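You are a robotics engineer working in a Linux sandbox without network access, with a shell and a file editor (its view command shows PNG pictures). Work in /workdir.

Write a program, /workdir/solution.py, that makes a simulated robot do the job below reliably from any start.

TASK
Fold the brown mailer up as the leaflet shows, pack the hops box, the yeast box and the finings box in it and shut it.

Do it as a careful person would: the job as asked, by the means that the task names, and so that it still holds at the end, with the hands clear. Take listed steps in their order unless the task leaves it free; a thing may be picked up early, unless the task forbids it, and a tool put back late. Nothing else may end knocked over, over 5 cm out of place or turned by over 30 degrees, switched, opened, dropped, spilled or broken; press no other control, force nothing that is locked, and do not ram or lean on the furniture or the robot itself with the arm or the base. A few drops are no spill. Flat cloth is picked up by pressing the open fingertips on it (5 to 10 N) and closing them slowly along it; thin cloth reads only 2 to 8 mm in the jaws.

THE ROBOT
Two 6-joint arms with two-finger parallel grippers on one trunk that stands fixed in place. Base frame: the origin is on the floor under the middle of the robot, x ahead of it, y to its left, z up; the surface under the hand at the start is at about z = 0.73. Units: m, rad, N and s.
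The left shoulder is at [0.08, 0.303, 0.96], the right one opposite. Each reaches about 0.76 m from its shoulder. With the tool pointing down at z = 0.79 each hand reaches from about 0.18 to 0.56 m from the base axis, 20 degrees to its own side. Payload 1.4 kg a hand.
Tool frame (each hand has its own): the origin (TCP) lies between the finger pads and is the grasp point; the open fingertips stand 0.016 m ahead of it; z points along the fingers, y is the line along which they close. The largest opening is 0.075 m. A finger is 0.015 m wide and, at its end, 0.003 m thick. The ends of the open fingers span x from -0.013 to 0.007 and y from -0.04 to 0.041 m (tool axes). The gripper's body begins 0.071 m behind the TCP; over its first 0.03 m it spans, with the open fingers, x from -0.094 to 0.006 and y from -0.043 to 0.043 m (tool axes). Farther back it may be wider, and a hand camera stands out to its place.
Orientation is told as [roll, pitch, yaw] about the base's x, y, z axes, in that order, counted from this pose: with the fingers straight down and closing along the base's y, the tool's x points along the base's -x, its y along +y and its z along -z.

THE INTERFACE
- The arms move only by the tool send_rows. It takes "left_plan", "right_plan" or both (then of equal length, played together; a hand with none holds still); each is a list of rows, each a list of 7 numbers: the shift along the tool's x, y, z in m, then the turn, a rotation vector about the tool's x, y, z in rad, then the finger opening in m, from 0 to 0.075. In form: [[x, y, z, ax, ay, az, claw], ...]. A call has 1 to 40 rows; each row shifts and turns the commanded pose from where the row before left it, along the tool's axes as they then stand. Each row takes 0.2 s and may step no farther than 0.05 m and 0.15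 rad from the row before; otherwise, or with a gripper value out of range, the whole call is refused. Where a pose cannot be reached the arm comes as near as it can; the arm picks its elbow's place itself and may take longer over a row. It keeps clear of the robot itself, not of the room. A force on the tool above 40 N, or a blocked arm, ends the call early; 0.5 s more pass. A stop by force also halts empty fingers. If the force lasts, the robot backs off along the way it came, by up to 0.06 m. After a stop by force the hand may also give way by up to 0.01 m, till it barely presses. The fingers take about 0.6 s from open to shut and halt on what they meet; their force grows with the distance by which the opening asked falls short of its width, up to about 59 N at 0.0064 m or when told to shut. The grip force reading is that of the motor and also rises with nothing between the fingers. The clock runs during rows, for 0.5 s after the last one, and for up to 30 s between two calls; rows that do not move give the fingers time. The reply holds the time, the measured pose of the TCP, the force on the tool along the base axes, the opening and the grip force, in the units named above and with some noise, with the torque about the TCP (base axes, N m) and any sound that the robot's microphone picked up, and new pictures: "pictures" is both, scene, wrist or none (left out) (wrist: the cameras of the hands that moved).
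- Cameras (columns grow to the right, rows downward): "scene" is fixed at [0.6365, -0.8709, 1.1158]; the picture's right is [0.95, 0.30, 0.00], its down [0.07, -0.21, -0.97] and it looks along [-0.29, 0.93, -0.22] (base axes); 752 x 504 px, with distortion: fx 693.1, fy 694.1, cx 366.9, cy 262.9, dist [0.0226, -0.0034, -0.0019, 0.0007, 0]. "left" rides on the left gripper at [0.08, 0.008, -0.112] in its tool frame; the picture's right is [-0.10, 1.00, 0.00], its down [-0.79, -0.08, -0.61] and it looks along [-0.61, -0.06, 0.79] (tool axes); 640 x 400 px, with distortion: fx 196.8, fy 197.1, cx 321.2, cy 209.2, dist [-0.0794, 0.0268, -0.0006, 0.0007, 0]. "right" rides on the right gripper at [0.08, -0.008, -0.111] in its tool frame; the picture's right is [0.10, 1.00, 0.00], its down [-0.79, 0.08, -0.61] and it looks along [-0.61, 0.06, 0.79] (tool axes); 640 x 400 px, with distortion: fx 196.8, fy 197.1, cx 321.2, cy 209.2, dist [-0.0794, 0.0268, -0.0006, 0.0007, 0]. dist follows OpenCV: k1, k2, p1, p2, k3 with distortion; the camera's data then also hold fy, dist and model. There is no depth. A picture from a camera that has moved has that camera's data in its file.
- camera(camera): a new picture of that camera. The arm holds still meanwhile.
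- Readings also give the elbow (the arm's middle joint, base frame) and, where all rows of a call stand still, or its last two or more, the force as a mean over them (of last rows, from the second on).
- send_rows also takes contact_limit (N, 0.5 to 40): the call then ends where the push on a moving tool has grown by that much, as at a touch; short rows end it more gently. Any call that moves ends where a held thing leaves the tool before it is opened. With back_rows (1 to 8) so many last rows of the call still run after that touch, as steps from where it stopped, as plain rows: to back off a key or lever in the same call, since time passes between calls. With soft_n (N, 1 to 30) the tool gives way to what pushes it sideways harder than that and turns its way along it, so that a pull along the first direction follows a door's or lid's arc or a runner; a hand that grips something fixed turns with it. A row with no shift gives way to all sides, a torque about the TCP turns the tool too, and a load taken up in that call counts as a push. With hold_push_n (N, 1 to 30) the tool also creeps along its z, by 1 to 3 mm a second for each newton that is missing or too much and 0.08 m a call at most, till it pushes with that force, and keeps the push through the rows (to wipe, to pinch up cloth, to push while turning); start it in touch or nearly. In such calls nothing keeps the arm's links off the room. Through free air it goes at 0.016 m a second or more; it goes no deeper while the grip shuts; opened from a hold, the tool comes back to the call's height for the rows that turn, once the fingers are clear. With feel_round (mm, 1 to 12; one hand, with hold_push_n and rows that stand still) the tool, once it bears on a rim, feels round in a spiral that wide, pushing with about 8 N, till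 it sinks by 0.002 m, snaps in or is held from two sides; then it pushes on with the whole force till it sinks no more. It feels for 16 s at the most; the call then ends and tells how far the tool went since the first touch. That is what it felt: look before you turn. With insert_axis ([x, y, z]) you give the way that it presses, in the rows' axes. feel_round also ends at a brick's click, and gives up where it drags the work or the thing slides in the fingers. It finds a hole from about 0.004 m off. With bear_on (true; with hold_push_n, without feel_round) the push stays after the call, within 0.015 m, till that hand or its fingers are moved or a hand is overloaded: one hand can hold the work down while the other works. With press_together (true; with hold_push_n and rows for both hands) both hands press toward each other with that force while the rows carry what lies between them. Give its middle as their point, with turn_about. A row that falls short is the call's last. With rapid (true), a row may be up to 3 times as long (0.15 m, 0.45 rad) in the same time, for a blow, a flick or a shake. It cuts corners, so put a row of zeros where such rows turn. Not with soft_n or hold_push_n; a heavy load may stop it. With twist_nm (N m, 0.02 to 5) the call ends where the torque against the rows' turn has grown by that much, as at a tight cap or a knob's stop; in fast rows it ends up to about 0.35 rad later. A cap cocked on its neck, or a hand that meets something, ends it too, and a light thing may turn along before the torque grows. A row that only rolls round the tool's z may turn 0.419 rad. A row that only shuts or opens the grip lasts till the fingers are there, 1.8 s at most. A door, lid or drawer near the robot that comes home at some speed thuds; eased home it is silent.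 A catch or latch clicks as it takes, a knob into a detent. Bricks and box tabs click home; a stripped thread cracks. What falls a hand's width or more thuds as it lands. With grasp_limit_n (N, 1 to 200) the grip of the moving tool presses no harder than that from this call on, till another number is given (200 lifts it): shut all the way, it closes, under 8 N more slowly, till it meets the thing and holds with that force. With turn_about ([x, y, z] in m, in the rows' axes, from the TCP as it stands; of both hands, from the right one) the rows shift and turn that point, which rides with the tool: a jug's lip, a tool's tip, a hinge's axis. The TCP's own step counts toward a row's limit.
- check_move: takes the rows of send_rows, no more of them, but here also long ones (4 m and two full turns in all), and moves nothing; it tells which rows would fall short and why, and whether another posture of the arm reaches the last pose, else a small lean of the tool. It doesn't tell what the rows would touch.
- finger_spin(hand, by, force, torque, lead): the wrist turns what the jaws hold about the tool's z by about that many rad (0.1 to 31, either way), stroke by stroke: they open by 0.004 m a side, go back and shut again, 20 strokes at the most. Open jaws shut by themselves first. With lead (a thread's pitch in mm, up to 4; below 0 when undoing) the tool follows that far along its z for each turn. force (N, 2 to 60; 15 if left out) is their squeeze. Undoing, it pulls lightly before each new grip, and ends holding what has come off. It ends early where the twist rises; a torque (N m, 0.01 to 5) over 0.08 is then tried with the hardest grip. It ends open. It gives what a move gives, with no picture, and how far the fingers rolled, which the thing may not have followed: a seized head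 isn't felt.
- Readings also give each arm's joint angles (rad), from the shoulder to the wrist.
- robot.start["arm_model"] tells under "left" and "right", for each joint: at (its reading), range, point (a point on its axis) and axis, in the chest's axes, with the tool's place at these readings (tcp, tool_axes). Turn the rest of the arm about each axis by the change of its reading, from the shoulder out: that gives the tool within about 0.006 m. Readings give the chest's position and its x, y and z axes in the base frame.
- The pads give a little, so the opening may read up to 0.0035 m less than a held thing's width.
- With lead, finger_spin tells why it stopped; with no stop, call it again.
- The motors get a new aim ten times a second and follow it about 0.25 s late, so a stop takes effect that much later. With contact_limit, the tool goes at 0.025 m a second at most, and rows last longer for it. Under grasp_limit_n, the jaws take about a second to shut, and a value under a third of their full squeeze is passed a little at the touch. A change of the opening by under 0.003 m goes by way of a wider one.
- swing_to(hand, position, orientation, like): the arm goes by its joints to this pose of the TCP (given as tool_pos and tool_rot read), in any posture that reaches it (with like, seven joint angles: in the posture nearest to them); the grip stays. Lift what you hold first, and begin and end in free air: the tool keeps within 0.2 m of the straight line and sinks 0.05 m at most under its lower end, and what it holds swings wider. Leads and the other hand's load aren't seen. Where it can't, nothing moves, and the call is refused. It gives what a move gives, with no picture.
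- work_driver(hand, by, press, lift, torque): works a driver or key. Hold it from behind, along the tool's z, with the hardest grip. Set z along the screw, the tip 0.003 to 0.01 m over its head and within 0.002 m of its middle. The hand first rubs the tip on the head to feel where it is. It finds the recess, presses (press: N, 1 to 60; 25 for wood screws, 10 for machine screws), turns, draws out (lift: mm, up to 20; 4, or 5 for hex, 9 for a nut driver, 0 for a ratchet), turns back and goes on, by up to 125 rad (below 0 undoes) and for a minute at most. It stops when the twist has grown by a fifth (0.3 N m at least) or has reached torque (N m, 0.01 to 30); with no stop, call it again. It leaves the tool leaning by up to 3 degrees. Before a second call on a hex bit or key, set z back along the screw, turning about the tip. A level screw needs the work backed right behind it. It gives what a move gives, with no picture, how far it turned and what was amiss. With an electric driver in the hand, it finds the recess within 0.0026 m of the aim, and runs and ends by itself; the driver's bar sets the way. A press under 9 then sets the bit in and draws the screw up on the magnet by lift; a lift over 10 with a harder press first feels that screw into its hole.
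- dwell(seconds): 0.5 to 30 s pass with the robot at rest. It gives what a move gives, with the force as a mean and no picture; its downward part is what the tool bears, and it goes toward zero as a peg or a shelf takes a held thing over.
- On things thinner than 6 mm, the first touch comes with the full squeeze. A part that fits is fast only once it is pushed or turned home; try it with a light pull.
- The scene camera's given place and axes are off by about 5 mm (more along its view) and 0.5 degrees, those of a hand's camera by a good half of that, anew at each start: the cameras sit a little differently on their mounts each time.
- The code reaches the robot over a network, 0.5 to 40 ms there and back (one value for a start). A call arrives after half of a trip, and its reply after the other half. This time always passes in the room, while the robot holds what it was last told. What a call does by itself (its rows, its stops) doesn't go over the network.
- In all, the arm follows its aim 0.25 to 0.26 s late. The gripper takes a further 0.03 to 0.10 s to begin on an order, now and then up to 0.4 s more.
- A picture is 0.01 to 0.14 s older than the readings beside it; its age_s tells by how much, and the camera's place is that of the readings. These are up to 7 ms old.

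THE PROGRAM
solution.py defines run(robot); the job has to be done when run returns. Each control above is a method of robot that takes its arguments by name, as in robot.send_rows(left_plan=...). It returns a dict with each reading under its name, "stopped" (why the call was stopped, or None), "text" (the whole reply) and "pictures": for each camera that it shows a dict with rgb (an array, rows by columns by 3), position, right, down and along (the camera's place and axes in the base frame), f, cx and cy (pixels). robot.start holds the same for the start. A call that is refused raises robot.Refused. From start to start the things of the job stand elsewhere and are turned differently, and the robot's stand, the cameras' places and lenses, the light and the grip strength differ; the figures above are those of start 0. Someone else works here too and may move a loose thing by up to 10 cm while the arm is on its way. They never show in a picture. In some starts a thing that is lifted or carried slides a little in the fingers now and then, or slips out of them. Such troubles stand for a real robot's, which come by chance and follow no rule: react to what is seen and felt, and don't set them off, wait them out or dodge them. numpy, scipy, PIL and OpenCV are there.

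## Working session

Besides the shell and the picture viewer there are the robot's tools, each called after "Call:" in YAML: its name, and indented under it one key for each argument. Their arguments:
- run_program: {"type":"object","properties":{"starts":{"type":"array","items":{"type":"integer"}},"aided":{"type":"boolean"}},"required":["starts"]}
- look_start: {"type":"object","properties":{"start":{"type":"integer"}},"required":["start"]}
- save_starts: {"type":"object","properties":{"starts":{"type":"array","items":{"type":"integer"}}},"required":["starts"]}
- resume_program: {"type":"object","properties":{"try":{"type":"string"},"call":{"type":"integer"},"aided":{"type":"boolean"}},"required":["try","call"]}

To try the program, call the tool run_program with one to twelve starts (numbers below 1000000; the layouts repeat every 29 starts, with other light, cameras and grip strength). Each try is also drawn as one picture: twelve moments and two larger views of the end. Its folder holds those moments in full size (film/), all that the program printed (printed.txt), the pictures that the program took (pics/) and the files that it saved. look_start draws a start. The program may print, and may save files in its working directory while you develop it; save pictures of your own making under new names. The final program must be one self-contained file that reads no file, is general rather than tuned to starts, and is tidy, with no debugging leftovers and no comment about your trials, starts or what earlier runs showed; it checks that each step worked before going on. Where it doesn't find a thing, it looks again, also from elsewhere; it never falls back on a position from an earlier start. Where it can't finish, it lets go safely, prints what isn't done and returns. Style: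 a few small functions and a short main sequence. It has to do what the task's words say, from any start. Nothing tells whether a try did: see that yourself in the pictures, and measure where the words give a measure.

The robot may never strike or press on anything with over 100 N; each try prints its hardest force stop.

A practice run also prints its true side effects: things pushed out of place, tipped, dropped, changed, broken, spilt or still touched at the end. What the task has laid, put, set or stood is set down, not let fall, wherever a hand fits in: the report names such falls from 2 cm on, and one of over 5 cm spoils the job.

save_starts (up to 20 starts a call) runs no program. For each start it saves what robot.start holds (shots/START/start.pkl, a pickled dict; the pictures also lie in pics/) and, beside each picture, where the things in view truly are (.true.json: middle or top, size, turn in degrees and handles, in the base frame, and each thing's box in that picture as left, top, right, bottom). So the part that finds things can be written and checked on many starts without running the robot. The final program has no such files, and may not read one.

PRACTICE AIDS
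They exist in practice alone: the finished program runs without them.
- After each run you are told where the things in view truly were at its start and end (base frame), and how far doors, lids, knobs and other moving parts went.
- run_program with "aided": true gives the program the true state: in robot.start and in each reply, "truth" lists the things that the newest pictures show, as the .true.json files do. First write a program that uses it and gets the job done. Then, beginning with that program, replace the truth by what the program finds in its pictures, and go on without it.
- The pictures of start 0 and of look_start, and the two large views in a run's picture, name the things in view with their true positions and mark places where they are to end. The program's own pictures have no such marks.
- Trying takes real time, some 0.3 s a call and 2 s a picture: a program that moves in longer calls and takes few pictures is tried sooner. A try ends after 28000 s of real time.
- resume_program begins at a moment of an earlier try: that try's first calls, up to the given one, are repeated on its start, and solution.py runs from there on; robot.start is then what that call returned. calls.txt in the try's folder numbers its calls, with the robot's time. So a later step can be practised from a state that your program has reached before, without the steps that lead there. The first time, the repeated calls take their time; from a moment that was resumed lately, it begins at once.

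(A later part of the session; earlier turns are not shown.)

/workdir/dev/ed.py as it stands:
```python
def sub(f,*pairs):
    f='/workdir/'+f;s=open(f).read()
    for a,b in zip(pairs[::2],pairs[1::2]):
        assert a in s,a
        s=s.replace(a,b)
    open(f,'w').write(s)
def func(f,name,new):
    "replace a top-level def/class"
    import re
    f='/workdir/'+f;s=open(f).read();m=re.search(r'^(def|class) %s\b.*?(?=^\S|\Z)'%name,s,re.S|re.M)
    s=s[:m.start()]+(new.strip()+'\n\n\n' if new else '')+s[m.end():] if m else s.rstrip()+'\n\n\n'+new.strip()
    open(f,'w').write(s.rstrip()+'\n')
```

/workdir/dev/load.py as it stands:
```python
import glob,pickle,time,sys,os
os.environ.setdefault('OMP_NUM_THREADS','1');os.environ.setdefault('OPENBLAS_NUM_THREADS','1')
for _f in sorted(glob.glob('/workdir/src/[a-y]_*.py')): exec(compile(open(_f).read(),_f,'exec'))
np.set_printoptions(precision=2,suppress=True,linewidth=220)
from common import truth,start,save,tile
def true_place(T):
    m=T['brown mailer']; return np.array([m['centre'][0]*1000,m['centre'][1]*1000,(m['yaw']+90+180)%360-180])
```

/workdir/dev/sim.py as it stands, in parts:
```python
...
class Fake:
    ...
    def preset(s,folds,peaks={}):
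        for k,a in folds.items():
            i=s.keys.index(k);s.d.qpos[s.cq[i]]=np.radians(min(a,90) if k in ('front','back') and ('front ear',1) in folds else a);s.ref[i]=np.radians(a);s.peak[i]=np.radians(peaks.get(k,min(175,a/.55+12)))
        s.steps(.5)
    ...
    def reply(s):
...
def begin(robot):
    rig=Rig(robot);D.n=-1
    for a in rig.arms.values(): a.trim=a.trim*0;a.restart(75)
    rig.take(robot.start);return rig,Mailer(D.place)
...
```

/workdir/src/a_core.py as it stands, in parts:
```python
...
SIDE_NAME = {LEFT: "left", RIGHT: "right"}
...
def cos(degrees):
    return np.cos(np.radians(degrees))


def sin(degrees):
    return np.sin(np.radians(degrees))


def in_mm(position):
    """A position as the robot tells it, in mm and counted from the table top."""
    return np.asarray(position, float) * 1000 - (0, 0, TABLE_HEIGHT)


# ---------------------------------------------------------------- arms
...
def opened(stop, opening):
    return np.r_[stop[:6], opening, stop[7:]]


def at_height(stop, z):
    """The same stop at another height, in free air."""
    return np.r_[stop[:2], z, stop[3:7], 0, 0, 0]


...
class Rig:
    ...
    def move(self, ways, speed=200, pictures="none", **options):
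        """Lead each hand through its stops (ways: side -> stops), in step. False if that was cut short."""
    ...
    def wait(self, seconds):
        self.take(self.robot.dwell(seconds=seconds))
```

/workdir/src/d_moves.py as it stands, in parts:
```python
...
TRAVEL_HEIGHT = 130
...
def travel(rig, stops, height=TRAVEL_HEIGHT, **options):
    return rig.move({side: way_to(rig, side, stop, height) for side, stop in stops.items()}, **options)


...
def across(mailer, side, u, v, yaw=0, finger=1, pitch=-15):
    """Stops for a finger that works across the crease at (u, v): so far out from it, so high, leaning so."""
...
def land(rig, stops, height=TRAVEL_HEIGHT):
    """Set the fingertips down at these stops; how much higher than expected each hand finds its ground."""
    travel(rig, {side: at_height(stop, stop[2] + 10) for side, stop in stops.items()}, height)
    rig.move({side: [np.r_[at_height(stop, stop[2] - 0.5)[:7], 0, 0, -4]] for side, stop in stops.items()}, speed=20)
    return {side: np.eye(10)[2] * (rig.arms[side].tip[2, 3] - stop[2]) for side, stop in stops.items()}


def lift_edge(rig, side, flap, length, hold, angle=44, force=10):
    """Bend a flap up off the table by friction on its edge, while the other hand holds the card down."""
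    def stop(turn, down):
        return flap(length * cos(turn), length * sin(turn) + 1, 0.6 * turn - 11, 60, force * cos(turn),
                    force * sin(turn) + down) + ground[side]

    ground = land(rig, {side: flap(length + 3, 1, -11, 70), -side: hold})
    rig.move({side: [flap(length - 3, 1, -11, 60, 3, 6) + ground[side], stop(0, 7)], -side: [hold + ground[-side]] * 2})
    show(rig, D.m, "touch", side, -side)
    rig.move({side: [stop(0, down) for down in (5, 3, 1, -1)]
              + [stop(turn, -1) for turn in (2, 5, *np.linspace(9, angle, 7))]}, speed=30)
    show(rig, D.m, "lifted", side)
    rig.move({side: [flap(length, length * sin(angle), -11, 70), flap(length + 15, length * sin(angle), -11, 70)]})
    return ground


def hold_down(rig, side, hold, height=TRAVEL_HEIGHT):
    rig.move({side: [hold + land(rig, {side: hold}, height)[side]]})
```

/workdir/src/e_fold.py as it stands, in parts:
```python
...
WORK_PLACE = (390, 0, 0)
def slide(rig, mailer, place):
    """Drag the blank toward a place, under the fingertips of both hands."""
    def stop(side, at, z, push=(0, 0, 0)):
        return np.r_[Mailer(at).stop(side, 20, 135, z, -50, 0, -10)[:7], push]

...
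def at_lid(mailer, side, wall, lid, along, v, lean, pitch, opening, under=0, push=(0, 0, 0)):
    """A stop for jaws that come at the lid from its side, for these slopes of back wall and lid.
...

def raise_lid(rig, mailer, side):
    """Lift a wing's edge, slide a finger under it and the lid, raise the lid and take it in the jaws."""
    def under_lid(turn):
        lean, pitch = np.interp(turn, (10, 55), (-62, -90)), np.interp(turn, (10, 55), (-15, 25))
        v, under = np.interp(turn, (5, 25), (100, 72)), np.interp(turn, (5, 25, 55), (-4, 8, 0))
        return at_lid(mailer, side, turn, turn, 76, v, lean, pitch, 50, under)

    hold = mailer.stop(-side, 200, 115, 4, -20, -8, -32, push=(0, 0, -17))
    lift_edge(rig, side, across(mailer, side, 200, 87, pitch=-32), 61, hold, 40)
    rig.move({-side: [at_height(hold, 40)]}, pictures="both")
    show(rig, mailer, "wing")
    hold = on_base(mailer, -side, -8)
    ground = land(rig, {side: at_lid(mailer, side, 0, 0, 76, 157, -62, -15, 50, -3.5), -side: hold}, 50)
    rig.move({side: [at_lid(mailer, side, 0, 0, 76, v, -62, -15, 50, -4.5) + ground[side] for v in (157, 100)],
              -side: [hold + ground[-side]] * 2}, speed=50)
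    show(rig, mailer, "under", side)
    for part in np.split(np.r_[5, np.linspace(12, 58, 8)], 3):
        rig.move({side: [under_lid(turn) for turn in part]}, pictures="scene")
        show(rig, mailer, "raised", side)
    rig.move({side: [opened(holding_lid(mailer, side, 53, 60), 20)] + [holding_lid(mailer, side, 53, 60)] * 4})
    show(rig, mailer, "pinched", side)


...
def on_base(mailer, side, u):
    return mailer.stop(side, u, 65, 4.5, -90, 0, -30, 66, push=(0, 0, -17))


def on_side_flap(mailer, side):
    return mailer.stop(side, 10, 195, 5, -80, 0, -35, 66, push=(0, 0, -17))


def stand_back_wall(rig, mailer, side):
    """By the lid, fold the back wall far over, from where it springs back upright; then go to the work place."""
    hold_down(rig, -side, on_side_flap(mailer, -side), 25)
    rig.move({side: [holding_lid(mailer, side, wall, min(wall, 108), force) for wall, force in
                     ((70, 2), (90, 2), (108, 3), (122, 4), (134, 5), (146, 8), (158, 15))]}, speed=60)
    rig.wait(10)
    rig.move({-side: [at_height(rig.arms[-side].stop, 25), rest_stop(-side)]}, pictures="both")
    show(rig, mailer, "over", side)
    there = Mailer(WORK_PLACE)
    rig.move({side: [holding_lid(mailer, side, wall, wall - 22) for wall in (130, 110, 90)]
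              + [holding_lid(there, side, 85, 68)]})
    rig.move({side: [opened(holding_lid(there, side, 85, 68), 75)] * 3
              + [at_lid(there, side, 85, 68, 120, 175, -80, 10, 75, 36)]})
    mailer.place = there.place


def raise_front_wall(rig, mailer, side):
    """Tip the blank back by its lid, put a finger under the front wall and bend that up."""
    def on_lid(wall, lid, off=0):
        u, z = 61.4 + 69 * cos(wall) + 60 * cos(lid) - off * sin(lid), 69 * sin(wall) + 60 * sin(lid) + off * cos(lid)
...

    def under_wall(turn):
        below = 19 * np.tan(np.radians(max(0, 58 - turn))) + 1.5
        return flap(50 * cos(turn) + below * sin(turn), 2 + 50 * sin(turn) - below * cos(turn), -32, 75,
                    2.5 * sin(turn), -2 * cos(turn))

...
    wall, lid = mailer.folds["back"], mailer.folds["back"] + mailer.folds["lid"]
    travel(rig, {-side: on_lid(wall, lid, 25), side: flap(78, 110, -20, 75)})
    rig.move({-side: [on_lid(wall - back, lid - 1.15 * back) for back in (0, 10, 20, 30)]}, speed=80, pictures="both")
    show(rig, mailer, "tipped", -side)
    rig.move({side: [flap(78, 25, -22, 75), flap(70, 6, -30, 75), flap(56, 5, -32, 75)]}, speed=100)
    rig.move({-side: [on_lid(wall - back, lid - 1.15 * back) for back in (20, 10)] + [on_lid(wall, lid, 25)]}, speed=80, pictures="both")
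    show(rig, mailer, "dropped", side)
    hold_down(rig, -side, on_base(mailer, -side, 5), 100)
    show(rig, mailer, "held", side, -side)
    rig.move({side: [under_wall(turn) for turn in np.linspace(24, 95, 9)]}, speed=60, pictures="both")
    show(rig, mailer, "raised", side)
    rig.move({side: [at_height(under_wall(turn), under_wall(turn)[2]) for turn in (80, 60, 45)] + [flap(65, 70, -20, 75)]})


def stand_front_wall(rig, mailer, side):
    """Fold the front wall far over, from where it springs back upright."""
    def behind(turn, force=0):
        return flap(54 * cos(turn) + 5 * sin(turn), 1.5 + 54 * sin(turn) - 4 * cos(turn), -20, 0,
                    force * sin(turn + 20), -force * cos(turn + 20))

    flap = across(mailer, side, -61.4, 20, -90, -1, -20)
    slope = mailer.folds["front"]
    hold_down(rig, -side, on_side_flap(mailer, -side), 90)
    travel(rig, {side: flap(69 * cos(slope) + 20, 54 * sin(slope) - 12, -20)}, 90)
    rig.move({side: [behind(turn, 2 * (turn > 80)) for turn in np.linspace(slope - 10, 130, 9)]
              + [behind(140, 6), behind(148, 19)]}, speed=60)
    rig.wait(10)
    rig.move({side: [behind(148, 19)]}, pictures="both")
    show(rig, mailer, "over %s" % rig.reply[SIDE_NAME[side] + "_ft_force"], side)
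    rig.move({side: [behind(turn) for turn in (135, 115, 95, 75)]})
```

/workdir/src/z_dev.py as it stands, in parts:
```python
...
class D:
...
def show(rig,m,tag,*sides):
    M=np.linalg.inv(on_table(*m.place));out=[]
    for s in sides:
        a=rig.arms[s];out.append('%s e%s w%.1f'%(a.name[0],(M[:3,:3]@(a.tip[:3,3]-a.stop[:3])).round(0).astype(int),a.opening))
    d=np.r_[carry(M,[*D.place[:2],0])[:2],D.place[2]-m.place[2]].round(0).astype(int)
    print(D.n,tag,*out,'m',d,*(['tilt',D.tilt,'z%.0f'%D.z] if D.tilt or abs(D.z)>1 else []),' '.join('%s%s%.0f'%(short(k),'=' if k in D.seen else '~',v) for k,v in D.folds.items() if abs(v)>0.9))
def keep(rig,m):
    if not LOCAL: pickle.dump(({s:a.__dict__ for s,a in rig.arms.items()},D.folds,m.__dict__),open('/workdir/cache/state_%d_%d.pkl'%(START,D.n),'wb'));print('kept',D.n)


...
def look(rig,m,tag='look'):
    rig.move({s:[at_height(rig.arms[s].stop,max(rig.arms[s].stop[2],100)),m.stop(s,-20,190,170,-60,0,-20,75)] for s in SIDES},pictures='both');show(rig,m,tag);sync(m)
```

View /workdir/v/a.png

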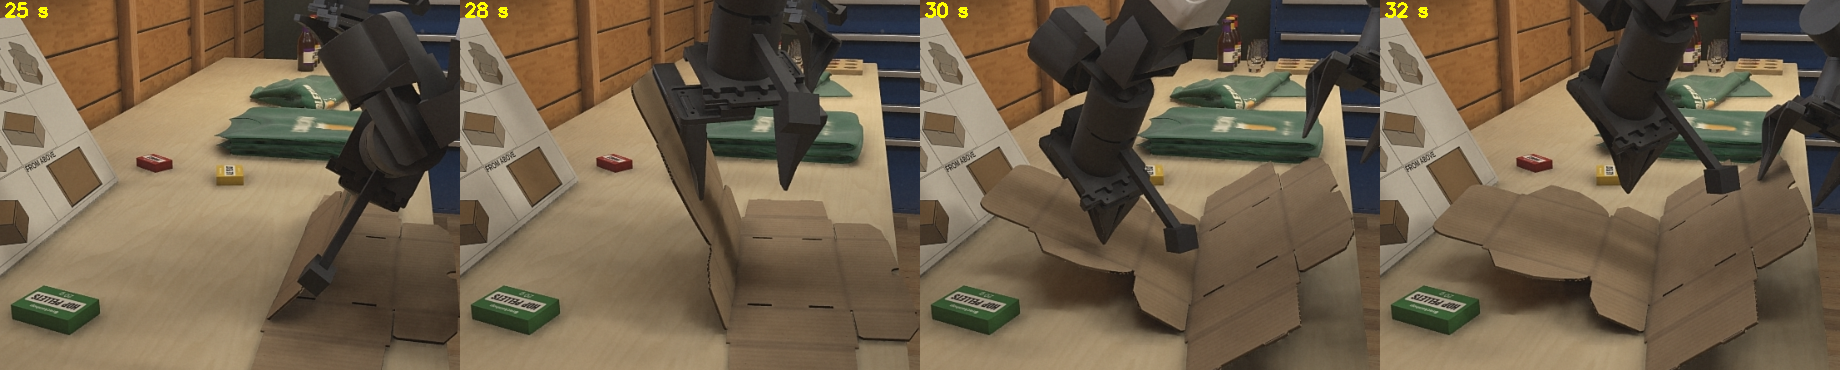

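```bash
cd /workdir/dev
python - <<'E'
from ed import *
func('src/e_fold.py','raise_lid','''
def raise_lid(rig, mailer, side):
    """Lift a wing's edge, slide a finger under it, raise the lid by it and take the wing in the jaws."""
    def under_wing(turn):
        lean, pitch = np.interp(turn, (10, 55), (-62, -75)), np.interp(turn, (10, 55), (-15, 25))
        return at_lid(mailer, side, turn, turn, 76, 96, lean, pitch, 50, -3)

    hold = mailer.stop(-side, 200, 115, 4, -20, -8, -32, push=(0, 0, -17))
    lift_edge(rig, side, across(mailer, side, 200, 87, pitch=-32), 61, hold, 40)
    rig.move({-side: [at_height(hold, 40)]}, pictures="both")
    show(rig, mailer, "wing")
    hold = on_base(mailer, -side, -8)
    ground = land(rig, {side: at_lid(mailer, side, 0, 0, 76, 157, -62, -15, 50, -3.5), -side: hold}, 50)
    rig.move({side: [at_lid(mailer, side, 0, 0, 76, v, -62, -15, 50, -4.5) + ground[side] for v in (157, 98)],
              -side: [hold + ground[-side]] * 2}, speed=50)
    rig.move({side: [under_wing(turn) for turn in np.linspace(5, 58, 8)] + [holding_wing(mailer, side, 53, 60, 15)] * 5})
    show(rig, mailer, "pinched", side)
''')
func('src/e_fold.py','holding_lid','''
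def holding_wing(mailer, side, wall, lid, wing, force=0):
    push = (-force * sin(wall), 0, force * cos(wall))
    return opened(at_lid(mailer, side, wall, lid, 76, 96, wing - 90, 25, 3, -9 * sin(wing), push), 0)
''')
func('src/e_fold.py','stand_back_wall','''
def stand_back_wall(rig, mailer, side):
    """By the wing, fold the back wall far over, from where it springs back nearly upright."""
    hold_down(rig, -side, on_side_flap(mailer, -side), 25)
    rig.move({side: [holding_wing(mailer, side, *step) for step in
                     ((70, 70, 12, 2), (90, 90, 5, 2), (108, 105, -5, 3), (122, 108, -12, 4), (140, 108, -12, 7))]}, speed=60)
    rig.wait(10)
    rig.move({side: [rig.arms[side].stop]}, pictures="both")
    show(rig, mailer, "over %s" % rig.reply[SIDE_NAME[side] + "_ft_force"], side)
    rig.move({side: [holding_wing(mailer, side, wall, wall - 16, -4) for wall in (122, 105, 85)]})
    rig.move({side: [opened(rig.arms[side].stop, 75)] * 3 + [at_lid(mailer, side, 85, 69, 110, 175, -80, 20, 75, 36)]})
''')
func('src/e_fold.py','raise_front_wall','''
def raise_front_wall(rig, mailer, side):
    """Tip the blank back by its lid, put a finger under the front wall and bend that up."""
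    def on_lid(slope, off=0):
        lid = slope + mailer.folds["lid"]
        u, z = 61.4 + 69 * cos(slope) + 60 * cos(lid) - off * sin(lid), 69 * sin(slope) + 60 * sin(lid) + off * cos(lid)
        return mailer.stop(-side, u - 4, 55, z + 3, -45, -10, -38)

    def under_wall(turn, force):
        below = 19 * np.tan(np.radians(max(0, 58 - turn))) + 1.5
        return flap(50 * cos(turn) + below * sin(turn), 2 + 50 * sin(turn) - below * cos(turn), -32, 75,
                    force * sin(turn), -force * cos(turn))

    flap = across(mailer, side, -61.4, 70, -90, -1, -25)
    wall = mailer.folds["back"]
    travel(rig, {-side: on_lid(wall, 25), side: flap(78, 12, -26, 75)})
    rig.move({-side: [on_lid(slope) for slope in np.linspace(wall, 45, 4)]}, speed=60, pictures="both")
    show(rig, mailer, "tipped", -side)
    rig.move({side: [flap(72, 7, -30, 75), flap(56, 5, -32, 75)]}, speed=100)
    rig.move({-side: [on_lid(60), on_lid(wall, 25)]}, speed=80)
    hold_down(rig, -side, on_base(mailer, -side, 5), 100)
    show(rig, mailer, "held", side, -side)
    rig.move({side: [under_wall(turn, 2.2) for turn in np.linspace(24, 95, 9)]}, speed=60)
    rig.move({side: [under_wall(turn, 0) for turn in (80, 60, 45)] + [flap(65, 70, -20, 75)]})
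''')
func('src/e_fold.py','fold_ears','''
def fold_ears(rig, mailer, side):
    """Sweep each ear of one side round to its wall, from where it springs back square."""
    def beside_ear(end, turn):
        out, inward = 46 * cos(turn) + 4.5 * sin(turn), 46 * sin(turn) - 4.5 * cos(turn)
        first, last = ((0, -58, -15), (-90, 15, -30)) if end > 0 else ((-90, 12, -30), (-90, -15, -30))
        angles = np.add(first, np.clip((turn - 30) / 110, 0, 1) * np.subtract(last, first))
        return mailer.stop(side, end * (65 - inward), 95 + out, 16, *angles)

    hold_down(rig, -side, on_side_flap(mailer, -side), 90)
    for end in (1, -1):
        start = beside_ear(end, -25)
        travel(rig, {side: start + (end > 0) * (mailer.stop(side, 0, 50, 0) - mailer.stop(side, 0, 0, 0))}, 90)
        rig.move({side: [beside_ear(end, turn) for turn in np.linspace(-25, 168, 14)]}, speed=100, pictures="both")
        show(rig, mailer, "ear", side)
        rig.wait(7)
        rig.move({side: [beside_ear(end, turn) for turn in (150, 130, 110, 90, 70)] + [mailer.stop(side, 0, 170, 90, -45, -10, -20)]})
''')
sub('src/e_fold.py',"-30, 66, push=(0, 0, -17)","-30, 66, push=(0, 0, -11)","-35, 66, push=(0, 0, -17)","-35, 66, push=(0, 0, -12)","behind(140, 6), behind(148, 19)","behind(140, 7)","[behind(148, 19)]","[behind(140, 7)]","stop(side, 20, 135, z","stop(side, 0, 135, z")
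sub('src/d_moves.py','    show(rig, D.m, "touch", side, -side)\n','')
E
cat > x10.py <<'E'
def trial(robot):
    rig,m=begin(robot);D.m=m;s=1
    slide(rig,m,(325,0,0));look(rig,m)
    raise_lid(rig,m,s)
    if rig.arms[s].opening<0.5: return
    stand_back_wall(rig,m,s);look(rig,m)
    slide(rig,m,WORK_PLACE);look(rig,m);keep(rig,m)
    raise_front_wall(rig,m,-s);look(rig,m);keep(rig,m)
    if m.folds['front']<20: return
    stand_front_wall(rig,m,-s);look(rig,m);keep(rig,m)
    for s in SIDES: fold_ears(rig,m,s);look(rig,m);keep(rig,m)
E
python sim.py x10 391 -47 -2 | cut -c1-200; cd ..; ./mk x10
```

```text
4 look m [-56  40   1] 
8 lifted l e[-2  1 -2] w60.5 m [2 1 0] lw=38
10 wing m [-1  1 -1] lw=10
14 pinched l e[ 2  2 -1] w2.9 m [ 0  2 -1] BA=51 LI=10 lw=16
   #18 base:l_backear 87, base:r_backear 87, l_backear:l_outer 19, r_backear:r_outer 20
20 over [0. 0. 0.] l e[-3  0  5] w2.9 m [-8 -1  0] BA=134 LI=-27 TU=1 lbe=-3 lt=1 li=1 lw=-12 rbe=-3
23 look m [-8 -1  0] BA=67 LI=-7 lbe=-1 rbe=-1
27 look m [61  7 -1] BA=60 LI=-9
29 tipped l e[0 0 0] w-0.0 m [2 0 0] tilt 11 z13 BA=57 LI=-9
   #30 !beamR 8
   #32 !arms 7
   #33 !arms 3
   #34 !arms 1
34 held r e[-1 -2 -2] w75.1 l e[ 0 -1  0] w66.0 m [3 0 1] FR=12 BA=58 LI=-8 lw=1
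   #35 !arms -4
   #36 !arms 4
   #37 !arms -3
37 look m [4 0 2] FR=42 BA=58 LI=-8 lw=1
   #41 !beamR 7
   #42 r_frontear:r_outer 14, base:l_frontear 39, base:r_frontear 39, l_frontear:l_outer 14
44 over [0. 0. 0.] r e[-1 -1  0] w-0.0 m [ 7 -1  1] FR=133 BA=59 LI=-7 TU=1 lfe=-2 lw=5 rfe=-2 rbe=-1 rt=1 rw=-2
46 look m [ 7 -1  1] FR=78 BA=59 LI=-7 TU=1 lfe=-1 lw=5 rfe=-1 rbe=-1 rt=1 rw=-2
   #51 Lbody:l_wing 7, r_frontear:r_outer 5, r_backear:r_outer 1
51 ear l e[-4  3 -3] w-0.0 m [2 0 0] tilt 1 z2 FR=78 BA=46 LI=-9 lbe=155 lw=66 rbe=-1
   #53 Lbody:l_wing 1
   #55 l_frontear:l_outer 7, r_frontear:r_outer 2
55 ear l e[-1  1  0] w-0.0 m [24 -5 -6] FR=101 BA=62 LI=-8 lfe=5 lbe=67 lt=1 lw=55 rbe=-1
   #57 l_frontear:l_outer 3
58 look m [27 -4 -7] FR=77 BA=61 LI=-8 TU=1 lfe=3 lbe=67 lw=55 rbe=-1
   #63 Rbody:r_wing 9, l_frontear:l_outer 7
63 ear r e[-4 -3 -3] w-0.0 m [3 1 1] FR=68 BA=47 LI=-9 lfe=4 lbe=67 lw=56 rbe=152 rw=66
   #65 Rbody:r_wing 1
   #67 r_frontear:r_outer 9, l_frontear:l_outer 8
67 ear r e[-2 -1  0] w-0.0 m [22  7  6] FR=102 BA=63 LI=-8 TU=1 lfe=3 lbe=67 lw=56 rfe=5 rbe=65 rt=1 rw=55
   #69 r_frontear:r_outer 5, l_frontear:l_outer 2
70 look m [26  5  7] FR=77 BA=60 LI=-8 TU=1 lfe=2 lbe=67 lw=56 rfe=4 rbe=65 rw=55
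sim 216 s in 54 s
```

```bash
cd /workdir/dev && python - <<'E'
from ed import *
func('src/e_fold.py','fold_ears','''
def fold_ear(rig, mailer, side, end):
    """Sweep an ear (end: +1 at the back, -1 in front) round to its wall, from where it springs back square."""
    def beside_ear(turn, radius=46):
        out, inward = radius * cos(turn) + 4.5 * sin(turn), radius * sin(turn) - 4.5 * cos(turn)
        first, last = ((5, -55, -10), (40, -40, -20)) if end > 0 else ((-90, 32, -30), (-90, -15, -30))
        angles = np.add(first, np.clip(turn / 140, 0, 1) * np.subtract(last, first))
        return mailer.stop(side, end * (67 - inward), 95 + out, 16 + (8 + 4 * end) * sin(max(turn, 0)), *angles)

    hold_down(rig, -side, on_side_flap(mailer, -side), 90)
    travel(rig, {side: beside_ear(-15, 90)}, 90)
    rig.move({side: [beside_ear(turn) for turn in np.linspace(-28, 170, 14)]}, speed=100, pictures="both")
    show(rig, mailer, "ear", side)
    rig.wait(7)
    rig.move({side: [beside_ear(turn) for turn in (150, 130, 110, 90)] + [beside_ear(60, 75), at_height(beside_ear(60, 90), 90)]})
''')
E
cat > x11.py <<'E'
def trial(robot):
    robot.preset({'back':75,'lid':-10},{'back':135,'lid':30})
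    rig,m=begin(robot);D.m=m;s=1;look(rig,m)
    for s in SIDES: fold_ear(rig,m,s,1);look(rig,m)
    slide(rig,m,WORK_PLACE);look(rig,m)
    raise_front_wall(rig,m,s);look(rig,m)
    stand_front_wall(rig,m,s);look(rig,m)
    for s in SIDES: fold_ear(rig,m,s,-1);look(rig,m)
E
python sim.py x11 325 0 0 | cut -c1-200
```

```text
1 look m [0 0 0] BA=75 LI=-10
6 ear l e[ 0  1 -1] w-0.0 m [0 0 0] BA=63 LI=-11 lbe=167
   #8 !beamL 5
9 look m [0 0 0] BA=61 LI=-11 lbe=99
14 ear r e[ 0 -1 -1] w-0.0 m [0 0 0] BA=63 LI=-12 lbe=99 rbe=167
   #16 !beamR 6
17 look m [0 0 0] BA=62 LI=-12 lbe=99 rbe=99
21 look m [10 -1  0] tilt 28 z30 BA=37 LI=-12 TU=1 lbe=99 rbe=100
   #22 !beamR -23
   #23 !beamR -23
23 tipped l e[ 0 -1  0] w0.0 m [-8  0  0] BA=40 LI=-13 TU=1 lbe=99 rbe=100
   #24 !beamR -27
   #25 !beamR -22
   #26 !beamR -22, !arms 7
   #27 !beamR -22, !arms 3
   #28 !beamR -22, !arms 2
28 held r e[0 2 1] w75.0 l e[-2  2  0] w65.9 m [-1  2  0] BA=38 LI=-12 TU=1 lbe=76 rbe=99
   #29 !beamR -16, !arms -3
   #30 !beamR -2, !arms 5
   #31 !arms -2
31 look m [0 2 0] BA=38 LI=-14 TU=1 lbe=79 rbe=99
   #35 !beamR -60
   #36 !beamR -52
38 over [0. 0. 0.] r e[-2 -6 -4] w0.0 m [11  0  2] BA=41 LI=-14 TU=1 lbe=80 rbe=99
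40 look m [11  0  2] BA=41 LI=-14 TU=1 lbe=80 rbe=99
   #44 !beamL -32, !LJ3 -17
   #45 !beamL -31, !LJ3 -12
45 ear l e[0 0 0] w0.0 m [0 0 0] BA=41 LI=-14 TU=1 lbe=80 rbe=99
48 look m [0 0 0] BA=41 LI=-14 TU=1 lbe=80 rbe=99
   #52 !beamR -15, !RJ3 -12
   #53 !beamR -15, !RJ3 -9
53 ear r e[0 0 0] w0.0 m [0 0 0] FR=1 BA=41 LI=-14 TU=1 lbe=80 rbe=99
56 look m [0 0 0] FR=1 BA=41 LI=-14 TU=1 lbe=80 rbe=99
sim 160 s in 23 s
```

```bash
cd /workdir/dev && python - <<'E'
from ed import *
sub('src/e_fold.py',"(108, 105, -5, 3), (122, 108, -12, 4), (140, 108, -12, 7)","(108, 108, -5, 3), (122, 120, -15, 4), (140, 122, -15, 7)",
"holding_wing(mailer, side, wall, wall - 16, -4) for wall in (122, 105, 85)","holding_wing(mailer, side, wall, wall, -5) for wall in (120, 100, 82)",
"85, 69, 110, 175, -80, 20","82, 82, 110, 175, -85, 20")
func('src/e_fold.py','clamp_ears','''
def clamp_ears(rig, mailer, side):
    """Bring both walls upright, and keep them so with one hand that grips both ears of its side."""
    def on_back_ear(wall, opening=0, force=0):
        u, z = 61.4 + 20 * cos(wall) - 46 * sin(wall), 1.5 + 20 * sin(wall) + 46 * cos(wall)
        return mailer.stop(-side, u, 95, z, 0, 0, 57 - wall, opening, push=(0, 0, -force))

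    def on_ears(z, opening=0, force=0):
        return mailer.stop(side, -2, 95, z, 0, 0, -27, opening, push=(0, 0, -force))

    wall = mailer.folds["back"]
    travel(rig, {-side: on_back_ear(wall, 60), side: on_ears(TRAVEL_HEIGHT, 60)})
    rig.move({-side: [on_back_ear(wall)] * 6 + [on_back_ear(turn, 0, 1) for turn in np.linspace(wall, 90, 4)]
              + [on_back_ear(93, 0, 4)]}, speed=50, grasp_limit_n=12, pictures="both")
    show(rig, mailer, "back up", -side)
    rig.move({side: [on_ears(28, 60)] + [on_ears(28)] * 8}, grasp_limit_n=4)
    rig.move({side: [on_ears(26, 0, 4), on_ears(8, 0, 5)]}, speed=25, pictures="both")
    show(rig, mailer, "drawn", side)
    rig.move({side: [on_ears(8, 0, 5), on_ears(8, 0, 8)]}, grasp_limit_n=200)
    rig.move({-side: [on_back_ear(90, 50)] * 3 + [at_height(on_back_ear(90, 50), 100)]}, grasp_limit_n=200, pictures="both")
    show(rig, mailer, "clamped", side)
''')
E
cat > x11.py <<'E'
def trial(robot):
    robot.preset({'back':74},{'back':135,'lid':15})
    rig,m=begin(robot);D.m=m;s=1;look(rig,m)
    slide(rig,m,WORK_PLACE);look(rig,m)
    raise_front_wall(rig,m,-s);look(rig,m)
    stand_front_wall(rig,m,-s);look(rig,m)
    for s in SIDES:
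        for e in (1,-1): fold_ear(rig,m,s,e)
        look(rig,m)
    clamp_ears(rig,m,-1)
E
python sim.py x11 325 0 0 | cut -c1-200
```

```text
1 look m [0 0 0] BA=74
5 look m [65  0  0] BA=64 LI=-1
7 tipped l e[0 0 0] w-0.0 m [2 0 0] tilt 14 z16 BA=60 LI=-1
   #8 !beamR 9
   #10 !arms 6
   #11 l_backear:l_outer 1, !arms 3
   #12 !arms 1
12 held r e[-1 -1 -1] w75.1 l e[ 0 -1  0] w66.0 m [3 0 1] FR=12 BA=60 LI=-1
   #13 !arms -4
   #14 !arms 4
   #15 !arms -3
15 look m [3 0 1] FR=43 BA=60 LI=-1
   #19 !beamR 8
   #20 r_frontear:r_outer 15, base:l_frontear 42, base:r_frontear 42, l_frontear:l_outer 15
22 over [0. 0. 0.] r e[-1 -1  0] w-0.0 m [ 7 -1  1] FR=133 BA=62 TU=1 lfe=-2 lbe=1 lw=1 rfe=-2 rbe=-1 rt=1 rw=-2
24 look m [ 7 -1  1] FR=78 BA=62 TU=1 lfe=-1 lbe=1 lw=1 rfe=-1 rbe=-2 rt=1 rw=-2
29 ear l e[ 0  1 -1] w-0.0 m [0 0 0] FR=78 BA=63 LI=-1 TU=1 lfe=-1 lbe=168 lw=1 rfe=-1 rbe=-2 rw=-2
   #35 !LJ3 2
   #36 l_frontear:l_outer 40, r_frontear:r_outer 18, base:l_frontear 10, !LJ3 5
36 ear l e[-30  64   6] w-0.2 m [  9 -17  -2] FR=93 BA=66 TU=1 lfe=38 lbe=99 lt=1 rt=-1 ri=1
   #37 l_frontear:l_outer 9
   #38 l_frontear:l_outer 28, r_frontear:r_outer 14, base:l_frontear 4
39 look m [ 25 -14  -7] FR=78 BA=67 LI=-1 TU=1 lfe=17 lbe=99 lw=-1 rw=1
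44 ear r e[ 0 -1 -1] w-0.0 m [0 0 0] FR=78 BA=64 LI=-1 TU=1 lfe=17 lbe=99 lw=-1 rbe=168 rw=1
   #50 !RJ3 8
   #51 l_frontear:l_outer 4, r_frontear:r_outer 25, base:r_frontear 6
51 ear r e[ 3 -2  0] w-0.0 m [ 6 17  0] FR=60 BA=64 TU=1 lfe=17 lbe=98 rfe=166 rbe=97
54 look m [3 8 0] FR=66 BA=61 TU=1 lfe=17 lbe=98 rfe=98 rbe=97
   #56 base:l_backear 8, base:r_backear 3
56 back up l e[1 0 1] w3.0 m [0 0 0] FR=66 BA=92 TU=1 lfe=17 lbe=90 rfe=98 rbe=97
   #57 base:r_backear 3, Rj5:tuck 13, l_backear:l_outer 1, Lj5:tuck 0
   #58 Rj5:tuck 4, Lj5:tuck 2
58 drawn r e[14  7  8] w15.4 m [11 -5  7] FR=75 BA=92 LI=-21 TU=83 lfe=17 lbe=84 rfe=109 rbe=97
   #59 Rj5:tuck 3, base:l_backear 6, base:r_backear 12
   #60 base:r_backear 6, Lj5:tuck 1
60 clamped r e[4 1 2] w3.0 m [4 1 0] FR=82 BA=92 LI=-6 TU=30 lfe=17 lbe=90 rfe=90 rbe=90
sim 170 s in 40 s
```

```bash
cd /workdir/dev && python - <<'E'
from ed import *
func('src/e_fold.py','fold_ear','''
def fold_ear(rig, mailer, side, end):
    """Sweep an ear (end: +1 at the back, -1 in front) round to its wall, from where it springs back square."""
    def beside_ear(turn, radius=48):
        out, inward = radius * cos(turn) + 4.5 * sin(turn), radius * sin(turn) - 4.5 * cos(turn)
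        angles = blend(turn, {0: (5, -55, -10), 140: (40, -40, -20)} if end > 0 else {55: (-90, 33, -36), 140: (-90, -26, -33)})
        return mailer.stop(side, end * (67 - inward), 95 + out, 16 + (8 + 4 * end) * sin(max(turn, 0)), *angles)

    travel(rig, {side: beside_ear(-15, 90) if end > 0 else beside_ear(-22, 55)}, 90)
    rig.move({side: [beside_ear(turn) for turn in np.linspace(-25, 168, 14)]}, speed=100, pictures="both")
    show(rig, mailer, "ear", side)
    rig.wait(7)
    rig.move({side: [beside_ear(turn) for turn in (150, 130, 110, 90)] + [beside_ear(60, 70), at_height(beside_ear(60, 75), 90)]})
''')
func('src/a_core.py','sin','''
def sin(degrees):
    return np.sin(np.radians(degrees))


def blend(key, table):
    """The values of a table, interpolated between its keys."""
    return [np.interp(key, list(table), column) for column in zip(*table.values())]
''')
func('src/e_fold.py','on_lid','''
def on_lid(mailer, side, wall, lid, along, v, off=0):
    """A stop for fingertips on the lid's inner face, or so far off it, for these slopes of back wall and lid."""
    u, z = 57 + 69 * cos(wall) + along * cos(lid) - off * sin(lid), 3 + 69 * sin(wall) + along * sin(lid) + off * cos(lid)
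    return mailer.stop(side, u, v, z, -45, 0, -40)
''')
sub('src/e_fold.py','''    def on_lid(slope, off=0):
        lid = slope + mailer.folds["lid"]
        u, z = 61.4 + 69 * cos(slope) + 60 * cos(lid) - off * sin(lid), 69 * sin(slope) + 60 * sin(lid) + off * cos(lid)
        return mailer.stop(-side, u - 4, 55, z + 3, -45, -10, -38)
''','''    def tipping(slope, off=0):
        return on_lid(mailer, -side, slope, slope + mailer.folds["lid"], 60, 55, off)
''',"on_lid(wall, 25)","tipping(wall, 25)","on_lid(slope) for","tipping(slope) for","on_lid(60)","tipping(60)",
"[on_back_ear(93, 0, 4)]}, speed=50, grasp_limit_n=12","[on_back_ear(92, 0, 6)]}, speed=50, grasp_limit_n=30","0, 0, 57 - wall","0, 0, 52 - wall",
"side: on_ears(TRAVEL_HEIGHT, 60)})","side: on_lid(mailer, side, 90, 90, 80, 55, 30)})",
'''    rig.move({side: [on_ears(28, 60)] + [on_ears(28)] * 8}''','''    rig.move({side: [on_lid(mailer, side, 90, lid, 80, 55) for lid in (90, 70, 52)]}, speed=60, pictures="both")
    show(rig, mailer, "lid back", side)
    rig.move({side: [on_lid(mailer, side, 90, 85, 80, 55), on_ears(100, 60), on_ears(28, 60)] + [on_ears(28)] * 8}''',
'''    def on_ears(z, opening=0, force=0):
        return mailer.stop(side, -2, 95, z, 0, 0, -27, opening, push=(0, 0, -force))''','''    def on_ears(z, opening=0, force=0):
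        return mailer.stop(side, -4, 95, z, 0, 0, -28, opening, push=(0, 0, -force))''')
func('src/e_fold.py','roll_side','''
def roll_side(rig, mailer, side):
    """Raise a side flap and roll it over the ears till its tabs click, while the other hand holds the far side."""
    def under_flap(turn, force=0.6):
        lean, below = blend(turn, {12: (-42, 22), 60: (-35, 6), 90: (-22, 3)})
        return mailer.stop(side, -3, 98.3 + 127 * cos(turn) + below * sin(turn), 1.5 + 127 * sin(turn) - below * cos(turn),
                           0, lean, -25, push=(0, -force * sin(turn), force * cos(turn)))

    def on_inner_wall(turn):
        lean, opening, radius = blend(turn, {110: (-20, 0, 54), 140: (-10, 0, 50), 150: (-10, 70, 48), 180: (-18, 68, 46),
                                             200: (-14, 56, 46), 225: (-7, 44, 48), 250: (0, 28, 50), 270: (0, 10, 52)})
        return mailer.stop(side, -3, 91.3 + radius * cos(turn) + 2 * sin(turn), 70.5 + radius * sin(turn) - 3 * cos(turn),
                           0, lean, -28, opening, -1, (0, -1.5 * max(sin(turn), 0), 2 * cos(turn)))

    hold = rig.arms[-side].stop
    tilted = hold - np.eye(10)[4] * 5 * -side
    travel(rig, {side: under_flap(11, 0) + mailer.stop(side, 0, 28, 0) - mailer.stop(side, 0, 0, 0) * 1}, 100)
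    rig.move({-side: [tilted]}, pictures="both")
    show(rig, mailer, "tilted", -side)
    rig.move({side: [under_flap(11, 0), under_flap(13, 0)], -side: [tilted, hold]}, speed=80)
    for part in np.split(np.linspace(20, 95, 10), 2):
        rig.move({side: [under_flap(turn) for turn in part]}, speed=100, pictures="both")
        show(rig, mailer, "flap", side)
    for part in ((110, 125, 140, 150, 150, 150, 150), (165, 180), (190, 200, 208, 216, 225), (233, 241, 250, 260, 270, 270)):
        rig.move({side: [on_inner_wall(turn) for turn in part]}, speed=40, pictures="both", grasp_limit_n=25)
        show(rig, mailer, "roll %d" % part[-1], side)
    rig.move({side: [opened(on_inner_wall(270), 0)] * 4}, pictures="both")
    show(rig, mailer, "pinch", side)
    rig.move({side: [opened(on_inner_wall(270), 50)] * 3 + [at_height(opened(on_inner_wall(270), 50), 110)]}, pictures="both")
    show(rig, mailer, "free", side)
''')
E
cat > x11.py <<'E'
def trial(robot):
    robot.preset({'back':72,'front':74},{'back':135,'front':135,'lid':15})
    rig,m=begin(robot);D.m=m;s=1;look(rig,m)
    for s in SIDES:
        hold_down(rig, -s, on_side_flap(m, -s), 90)
        for e in (1,-1): fold_ear(rig,m,s,e)
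        look(rig,m)
    clamp_ears(rig,m,-1);roll_side(rig,m,1)
E
python sim.py x11 395 0 0 | cut -c1-200
```

```text
1 look m [0 0 0] FR=74 BA=72
6 ear l e[ 0  1 -1] w-0.0 m [0 0 0] FR=74 BA=63 lbe=165
   #9 !LJ3 6
   #10 l_frontear:l_outer 6, base:l_frontear 8, !LJ3 8
10 ear l e[-12  39  -7] w-0.0 m [  9 -18  -2] FR=47 BA=62 LI=-1 lfe=114 lbe=96
13 look m [  5 -10  -1] FR=67 BA=61 LI=-1 lfe=68 lbe=95 lw=1
18 ear r e[ 0 -1 -1] w-0.0 m [0 0 0] FR=67 BA=63 LI=-1 lfe=68 lbe=95 rbe=165
   #21 !RJ3 5
   #22 l_frontear:l_outer 4, Rbody:r_backear 6, Rj5:r_wing 3, !RJ3 7
22 ear r e[2 0 0] w-0.0 m [1 0 0] FR=72 BA=60 lfe=68 lbe=95 rfe=168 rbe=98
25 look m [1 0 0] FR=70 BA=59 lfe=68 lbe=95 rfe=100 rbe=95
   #26 !arms 1
   #27 base:l_backear 13, base:r_backear 6
27 back up l e[0 0 0] w3.0 m [0 0 0] FR=70 BA=92 LI=-2 lfe=64 lbe=90 rfe=100 rbe=95
   #28 base:r_backear 5
28 lid back r e[-3  2  0] w-0.0 m [2 1 1] FR=70 BA=92 LI=-37 lfe=64 lbe=90 rfe=100 rbe=95
   #29 base:l_backear 5, base:r_backear 4
   #30 base:l_backear 3
30 drawn r e[3 1 1] w3.4 m [1 1 1] FR=79 BA=92 LI=-15 TU=-1 lfe=59 lbe=90 rfe=90 rbe=89
32 clamped r e[3 1 1] w3.0 m [2 1 0] FR=79 BA=92 LI=-15 lfe=52 lbe=90 rfe=90 rbe=90
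   #33 base:l_backear 2, base:r_backear 2
   #34 base:l_backear 1
34 tilted r e[ 3 -1  2] w3.0 m [ 2 -1  0] tilt 5 z9 FR=79 BA=92 LI=-14 TU=-1 lfe=52 lbe=90 rfe=90 rbe=90 ro=5
   #35 base:l_backear 4
   #36 l_frontear:l_outer 4
36 flap l e[ 0 -1  1] w-0.0 m [ 3  0 -1] FR=79 BA=92 LI=-11 TU=-1 lfe=52 lbe=90 lt=16 rfe=90 rbe=90
   #37 base:l_backear 5, base:r_backear 5
37 flap l e[ 0 -1  1] w0.0 m [ 3  0 -1] FR=79 BA=92 LI=-12 TU=-1 lfe=52 lbe=90 lt=16 rfe=90 rbe=90
   #38 base:l_backear 5, base:r_backear 5
38 roll 150 l e[-2  0 -1] w70.0 m [ 3  0 -1] FR=79 BA=92 LI=-12 TU=-1 lfe=52 lbe=90 lt=16 rfe=90 rbe=90
   #39 base:l_backear 4, base:r_backear 4
39 roll 180 l e[-3  2 -3] w68.0 m [ 3  0 -1] FR=79 BA=92 LI=-13 TU=-1 lfe=52 lbe=90 lt=16 rfe=90 rbe=90
   #40 base:l_backear 4, base:r_backear 4
40 roll 225 l e[-2  1 -2] w44.0 m [ 3  0 -1] FR=79 BA=92 LI=-13 TU=-1 lfe=52 lbe=90 lt=16 rfe=90 rbe=90
   #41 base:l_backear 3, base:r_backear 3
41 roll 270 l e[0 0 0] w10.0 m [ 3  0 -1] FR=79 BA=92 LI=-14 TU=-1 lfe=52 lbe=90 lt=16 rfe=90 rbe=90
   #42 base:l_backear 10, base:r_backear 4
42 pinch l e[0 0 0] w3.0 m [ 3  0 -1] FR=79 BA=92 LI=-13 TU=-1 lfe=52 lbe=90 lt=16 rfe=90 rbe=90
   #43 base:l_backear 4, base:r_backear 4
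43 free l e[0 0 0] w50.0 m [ 3  0 -1] FR=79 BA=92 LI=-14 lfe=52 lbe=90 lt=16 rfe=90 rbe=90
sim 137 s in 33 s
```

```bash
cd /workdir/dev && python - <<'E'
from ed import *
sub('src/e_fold.py',"{55: (-90, 33, -36), 140: (-90, -26, -33)}","{30: (-90, 30, -36), 70: (-90, 2, -36), 105: (-90, -5, -33), 150: (-90, -22, -28)}",
'''    rig.move({side: [on_lid(mailer, side, 90, 85, 80, 55), on_ears(100, 60), on_ears(28, 60)] + [on_ears(28)] * 8}''',
'''    front = across(mailer, side, -61.4, 65, -90, -1, -25)
    rig.move({side: [on_lid(mailer, side, 90, 85, 80, 55), front(45, 100, -15), front(45, 55, -15)]})
    rig.move({side: [front(3, 55, -15, 0, 0.5), front(25, 55, -15), front(25, 100, -15)]}, speed=60, pictures="both")
    show(rig, mailer, "front up", side)
    rig.move({side: [on_ears(100, 60), on_ears(28, 60)] + [on_ears(28)] * 8}''',
"mailer.stop(side, -4, 95, z, 0, 0, -28","mailer.stop(side, 2 - z / 3, 95, z, 0, 0, -26",
'''    rig.move({-side: [on_back_ear(90, 50)] * 3 + [at_height(on_back_ear(90, 50), 100)]}, grasp_limit_n=200, pictures="both")''',
'''    both = mailer.stop(-side, 0, 95, 25, 0, 0, -28, 60)
    rig.move({-side: [on_back_ear(90, 60)] * 3 + [both] + [opened(both, 0)] * 6 + [both] * 3 + [at_height(both, 100)]}, grasp_limit_n=200, pictures="both")''')
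E
python sim.py x11 395 0 0 | cut -c1-200 | grep -v '^   #[0-9]* base:._backear [0-9]*\(, base:._backear [0-9]*\)*$'
```

```text
1 look m [0 0 0] FR=74 BA=72
6 ear l e[ 0  1 -1] w-0.0 m [0 0 0] FR=74 BA=63 lbe=165
   #9 !LJ3 9
   #10 l_frontear:l_outer 19, r_frontear:r_outer 1, base:l_frontear 10
10 ear l e[ 3  0 -1] w-0.0 m [ 9 -4 -2] FR=69 BA=63 lfe=178 lbe=97
13 look m [ 8 -3 -2] FR=68 BA=65 lfe=106 lbe=97
18 ear r e[ 0 -1 -1] w-0.0 m [0 0 0] FR=67 BA=63 LI=-1 lfe=106 lbe=97 rbe=165
   #21 !RJ3 10
   #22 base:l_frontear 2
22 ear r e[ 2 -1  0] w-0.0 m [1 0 0] FR=73 BA=62 lfe=106 lbe=97 rfe=168 rbe=98
25 look m [1 0 0] FR=71 BA=63 LI=-1 lfe=106 lbe=97 rfe=100 rbe=98
   #26 !arms -1
   #27 Rbody:tuck 3
27 back up l e[  1 -12   5] w3.0 m [-11  -5  -6] tilt 4 z8 FR=74 BA=88 LI=-5 TU=-1 lfe=116 lbe=96 lo=3 rfe=100 rbe=98 ro=-1
   #28 Rbody:tuck 2
28 lid back r e[-4  2 -1] w-0.0 m [-3 -1 -2] tilt 2 z4 FR=74 BA=86 LI=-36 lfe=110 lbe=93 lo=1 rfe=100 rbe=97 ro=-1
30 front up r e[-1  0  0] w-0.0 m [-6 -1 -3] tilt 2 z3 FR=75 BA=85 LI=-15 lfe=111 lbe=93 lo=2 rfe=100 rbe=97 ro=-2
32 drawn r e[-1  0  0] w4.0 m [-7  1 -2] FR=74 BA=84 LI=-14 lfe=109 lbe=92 rfe=88 rbe=90
34 clamped r e[0 0 0] w2.9 m [-10   0   0] FR=74 BA=84 LI=-10 lfe=106 lbe=90 rfe=90 rbe=90
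36 tilted r e[ 0 -1  0] w2.9 m [-10  -1   0] tilt 5 z9 FR=74 BA=84 LI=-11 lfe=106 lbe=90 rfe=90 rbe=90 ro=5
38 flap l e[0 0 0] w-0.0 m [-10   0   0] FR=74 BA=84 LI=-10 lfe=106 lbe=90 lo=44 lt=9 li=9 rfe=90 rbe=90
39 flap l e[0 0 0] w-0.0 m [-10   0   0] FR=74 BA=84 LI=-10 lfe=106 lbe=90 lo=90 lt=7 li=6 rfe=90 rbe=90
   #40 l_backear:l_outer 2
40 roll 150 l e[ 0 -3  0] w70.0 m [-10   0   0] FR=74 BA=84 LI=-10 lfe=106 lbe=98 lo=83 lt=63 li=13 rfe=90 rbe=90
   #41 l_frontear:l_inner 15
41 roll 180 l e[ 0 -4  2] w68.1 m [-10   0   0] FR=74 BA=84 LI=-10 lfe=112 lbe=98 lo=86 lt=52 li=44 rfe=90 rbe=90
   #42 l_frontear:l_inner 182, l_backear:l_outer 320, l_frontear:l_outer 13, l_backear:l_inner 8
42 roll 225 l e[  2 -13  24] w57.5 m [-9 -2  0] FR=78 BA=82 LI=-13 lfe=129 lbe=144 lo=96 lt=17 li=82 rfe=90 rbe=90
   #43 l_frontear:l_outer 28, l_frontear:l_inner 259, l_backear:l_outer 562, l_backear:l_inner 26
43 roll 270 l e[  4 -32  43] w57.0 m [-7 -2  0] FR=78 BA=82 LI=-16 lfe=128 lbe=146 lo=97 lt=18 li=80 rfe=91 rbe=90
   #44 l_frontear:l_inner 222, l_backear:l_outer 500, l_backear:l_inner 14
44 pinch l e[  5 -32  43] w57.0 m [-6 -2 -1] FR=78 BA=81 LI=-16 lfe=128 lbe=147 lo=97 lt=18 li=80 rfe=91 rbe=91
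   #45 l_frontear:l_inner 218, l_backear:l_outer 490
45 free l e[-1 -2  0] w50.0 m [-5 -1 -1] FR=78 BA=81 LI=-15 lfe=106 lbe=98 lo=49 lt=28 li=46 lw=-1 rfe=90 rbe=90
sim 143 s in 26 s
```

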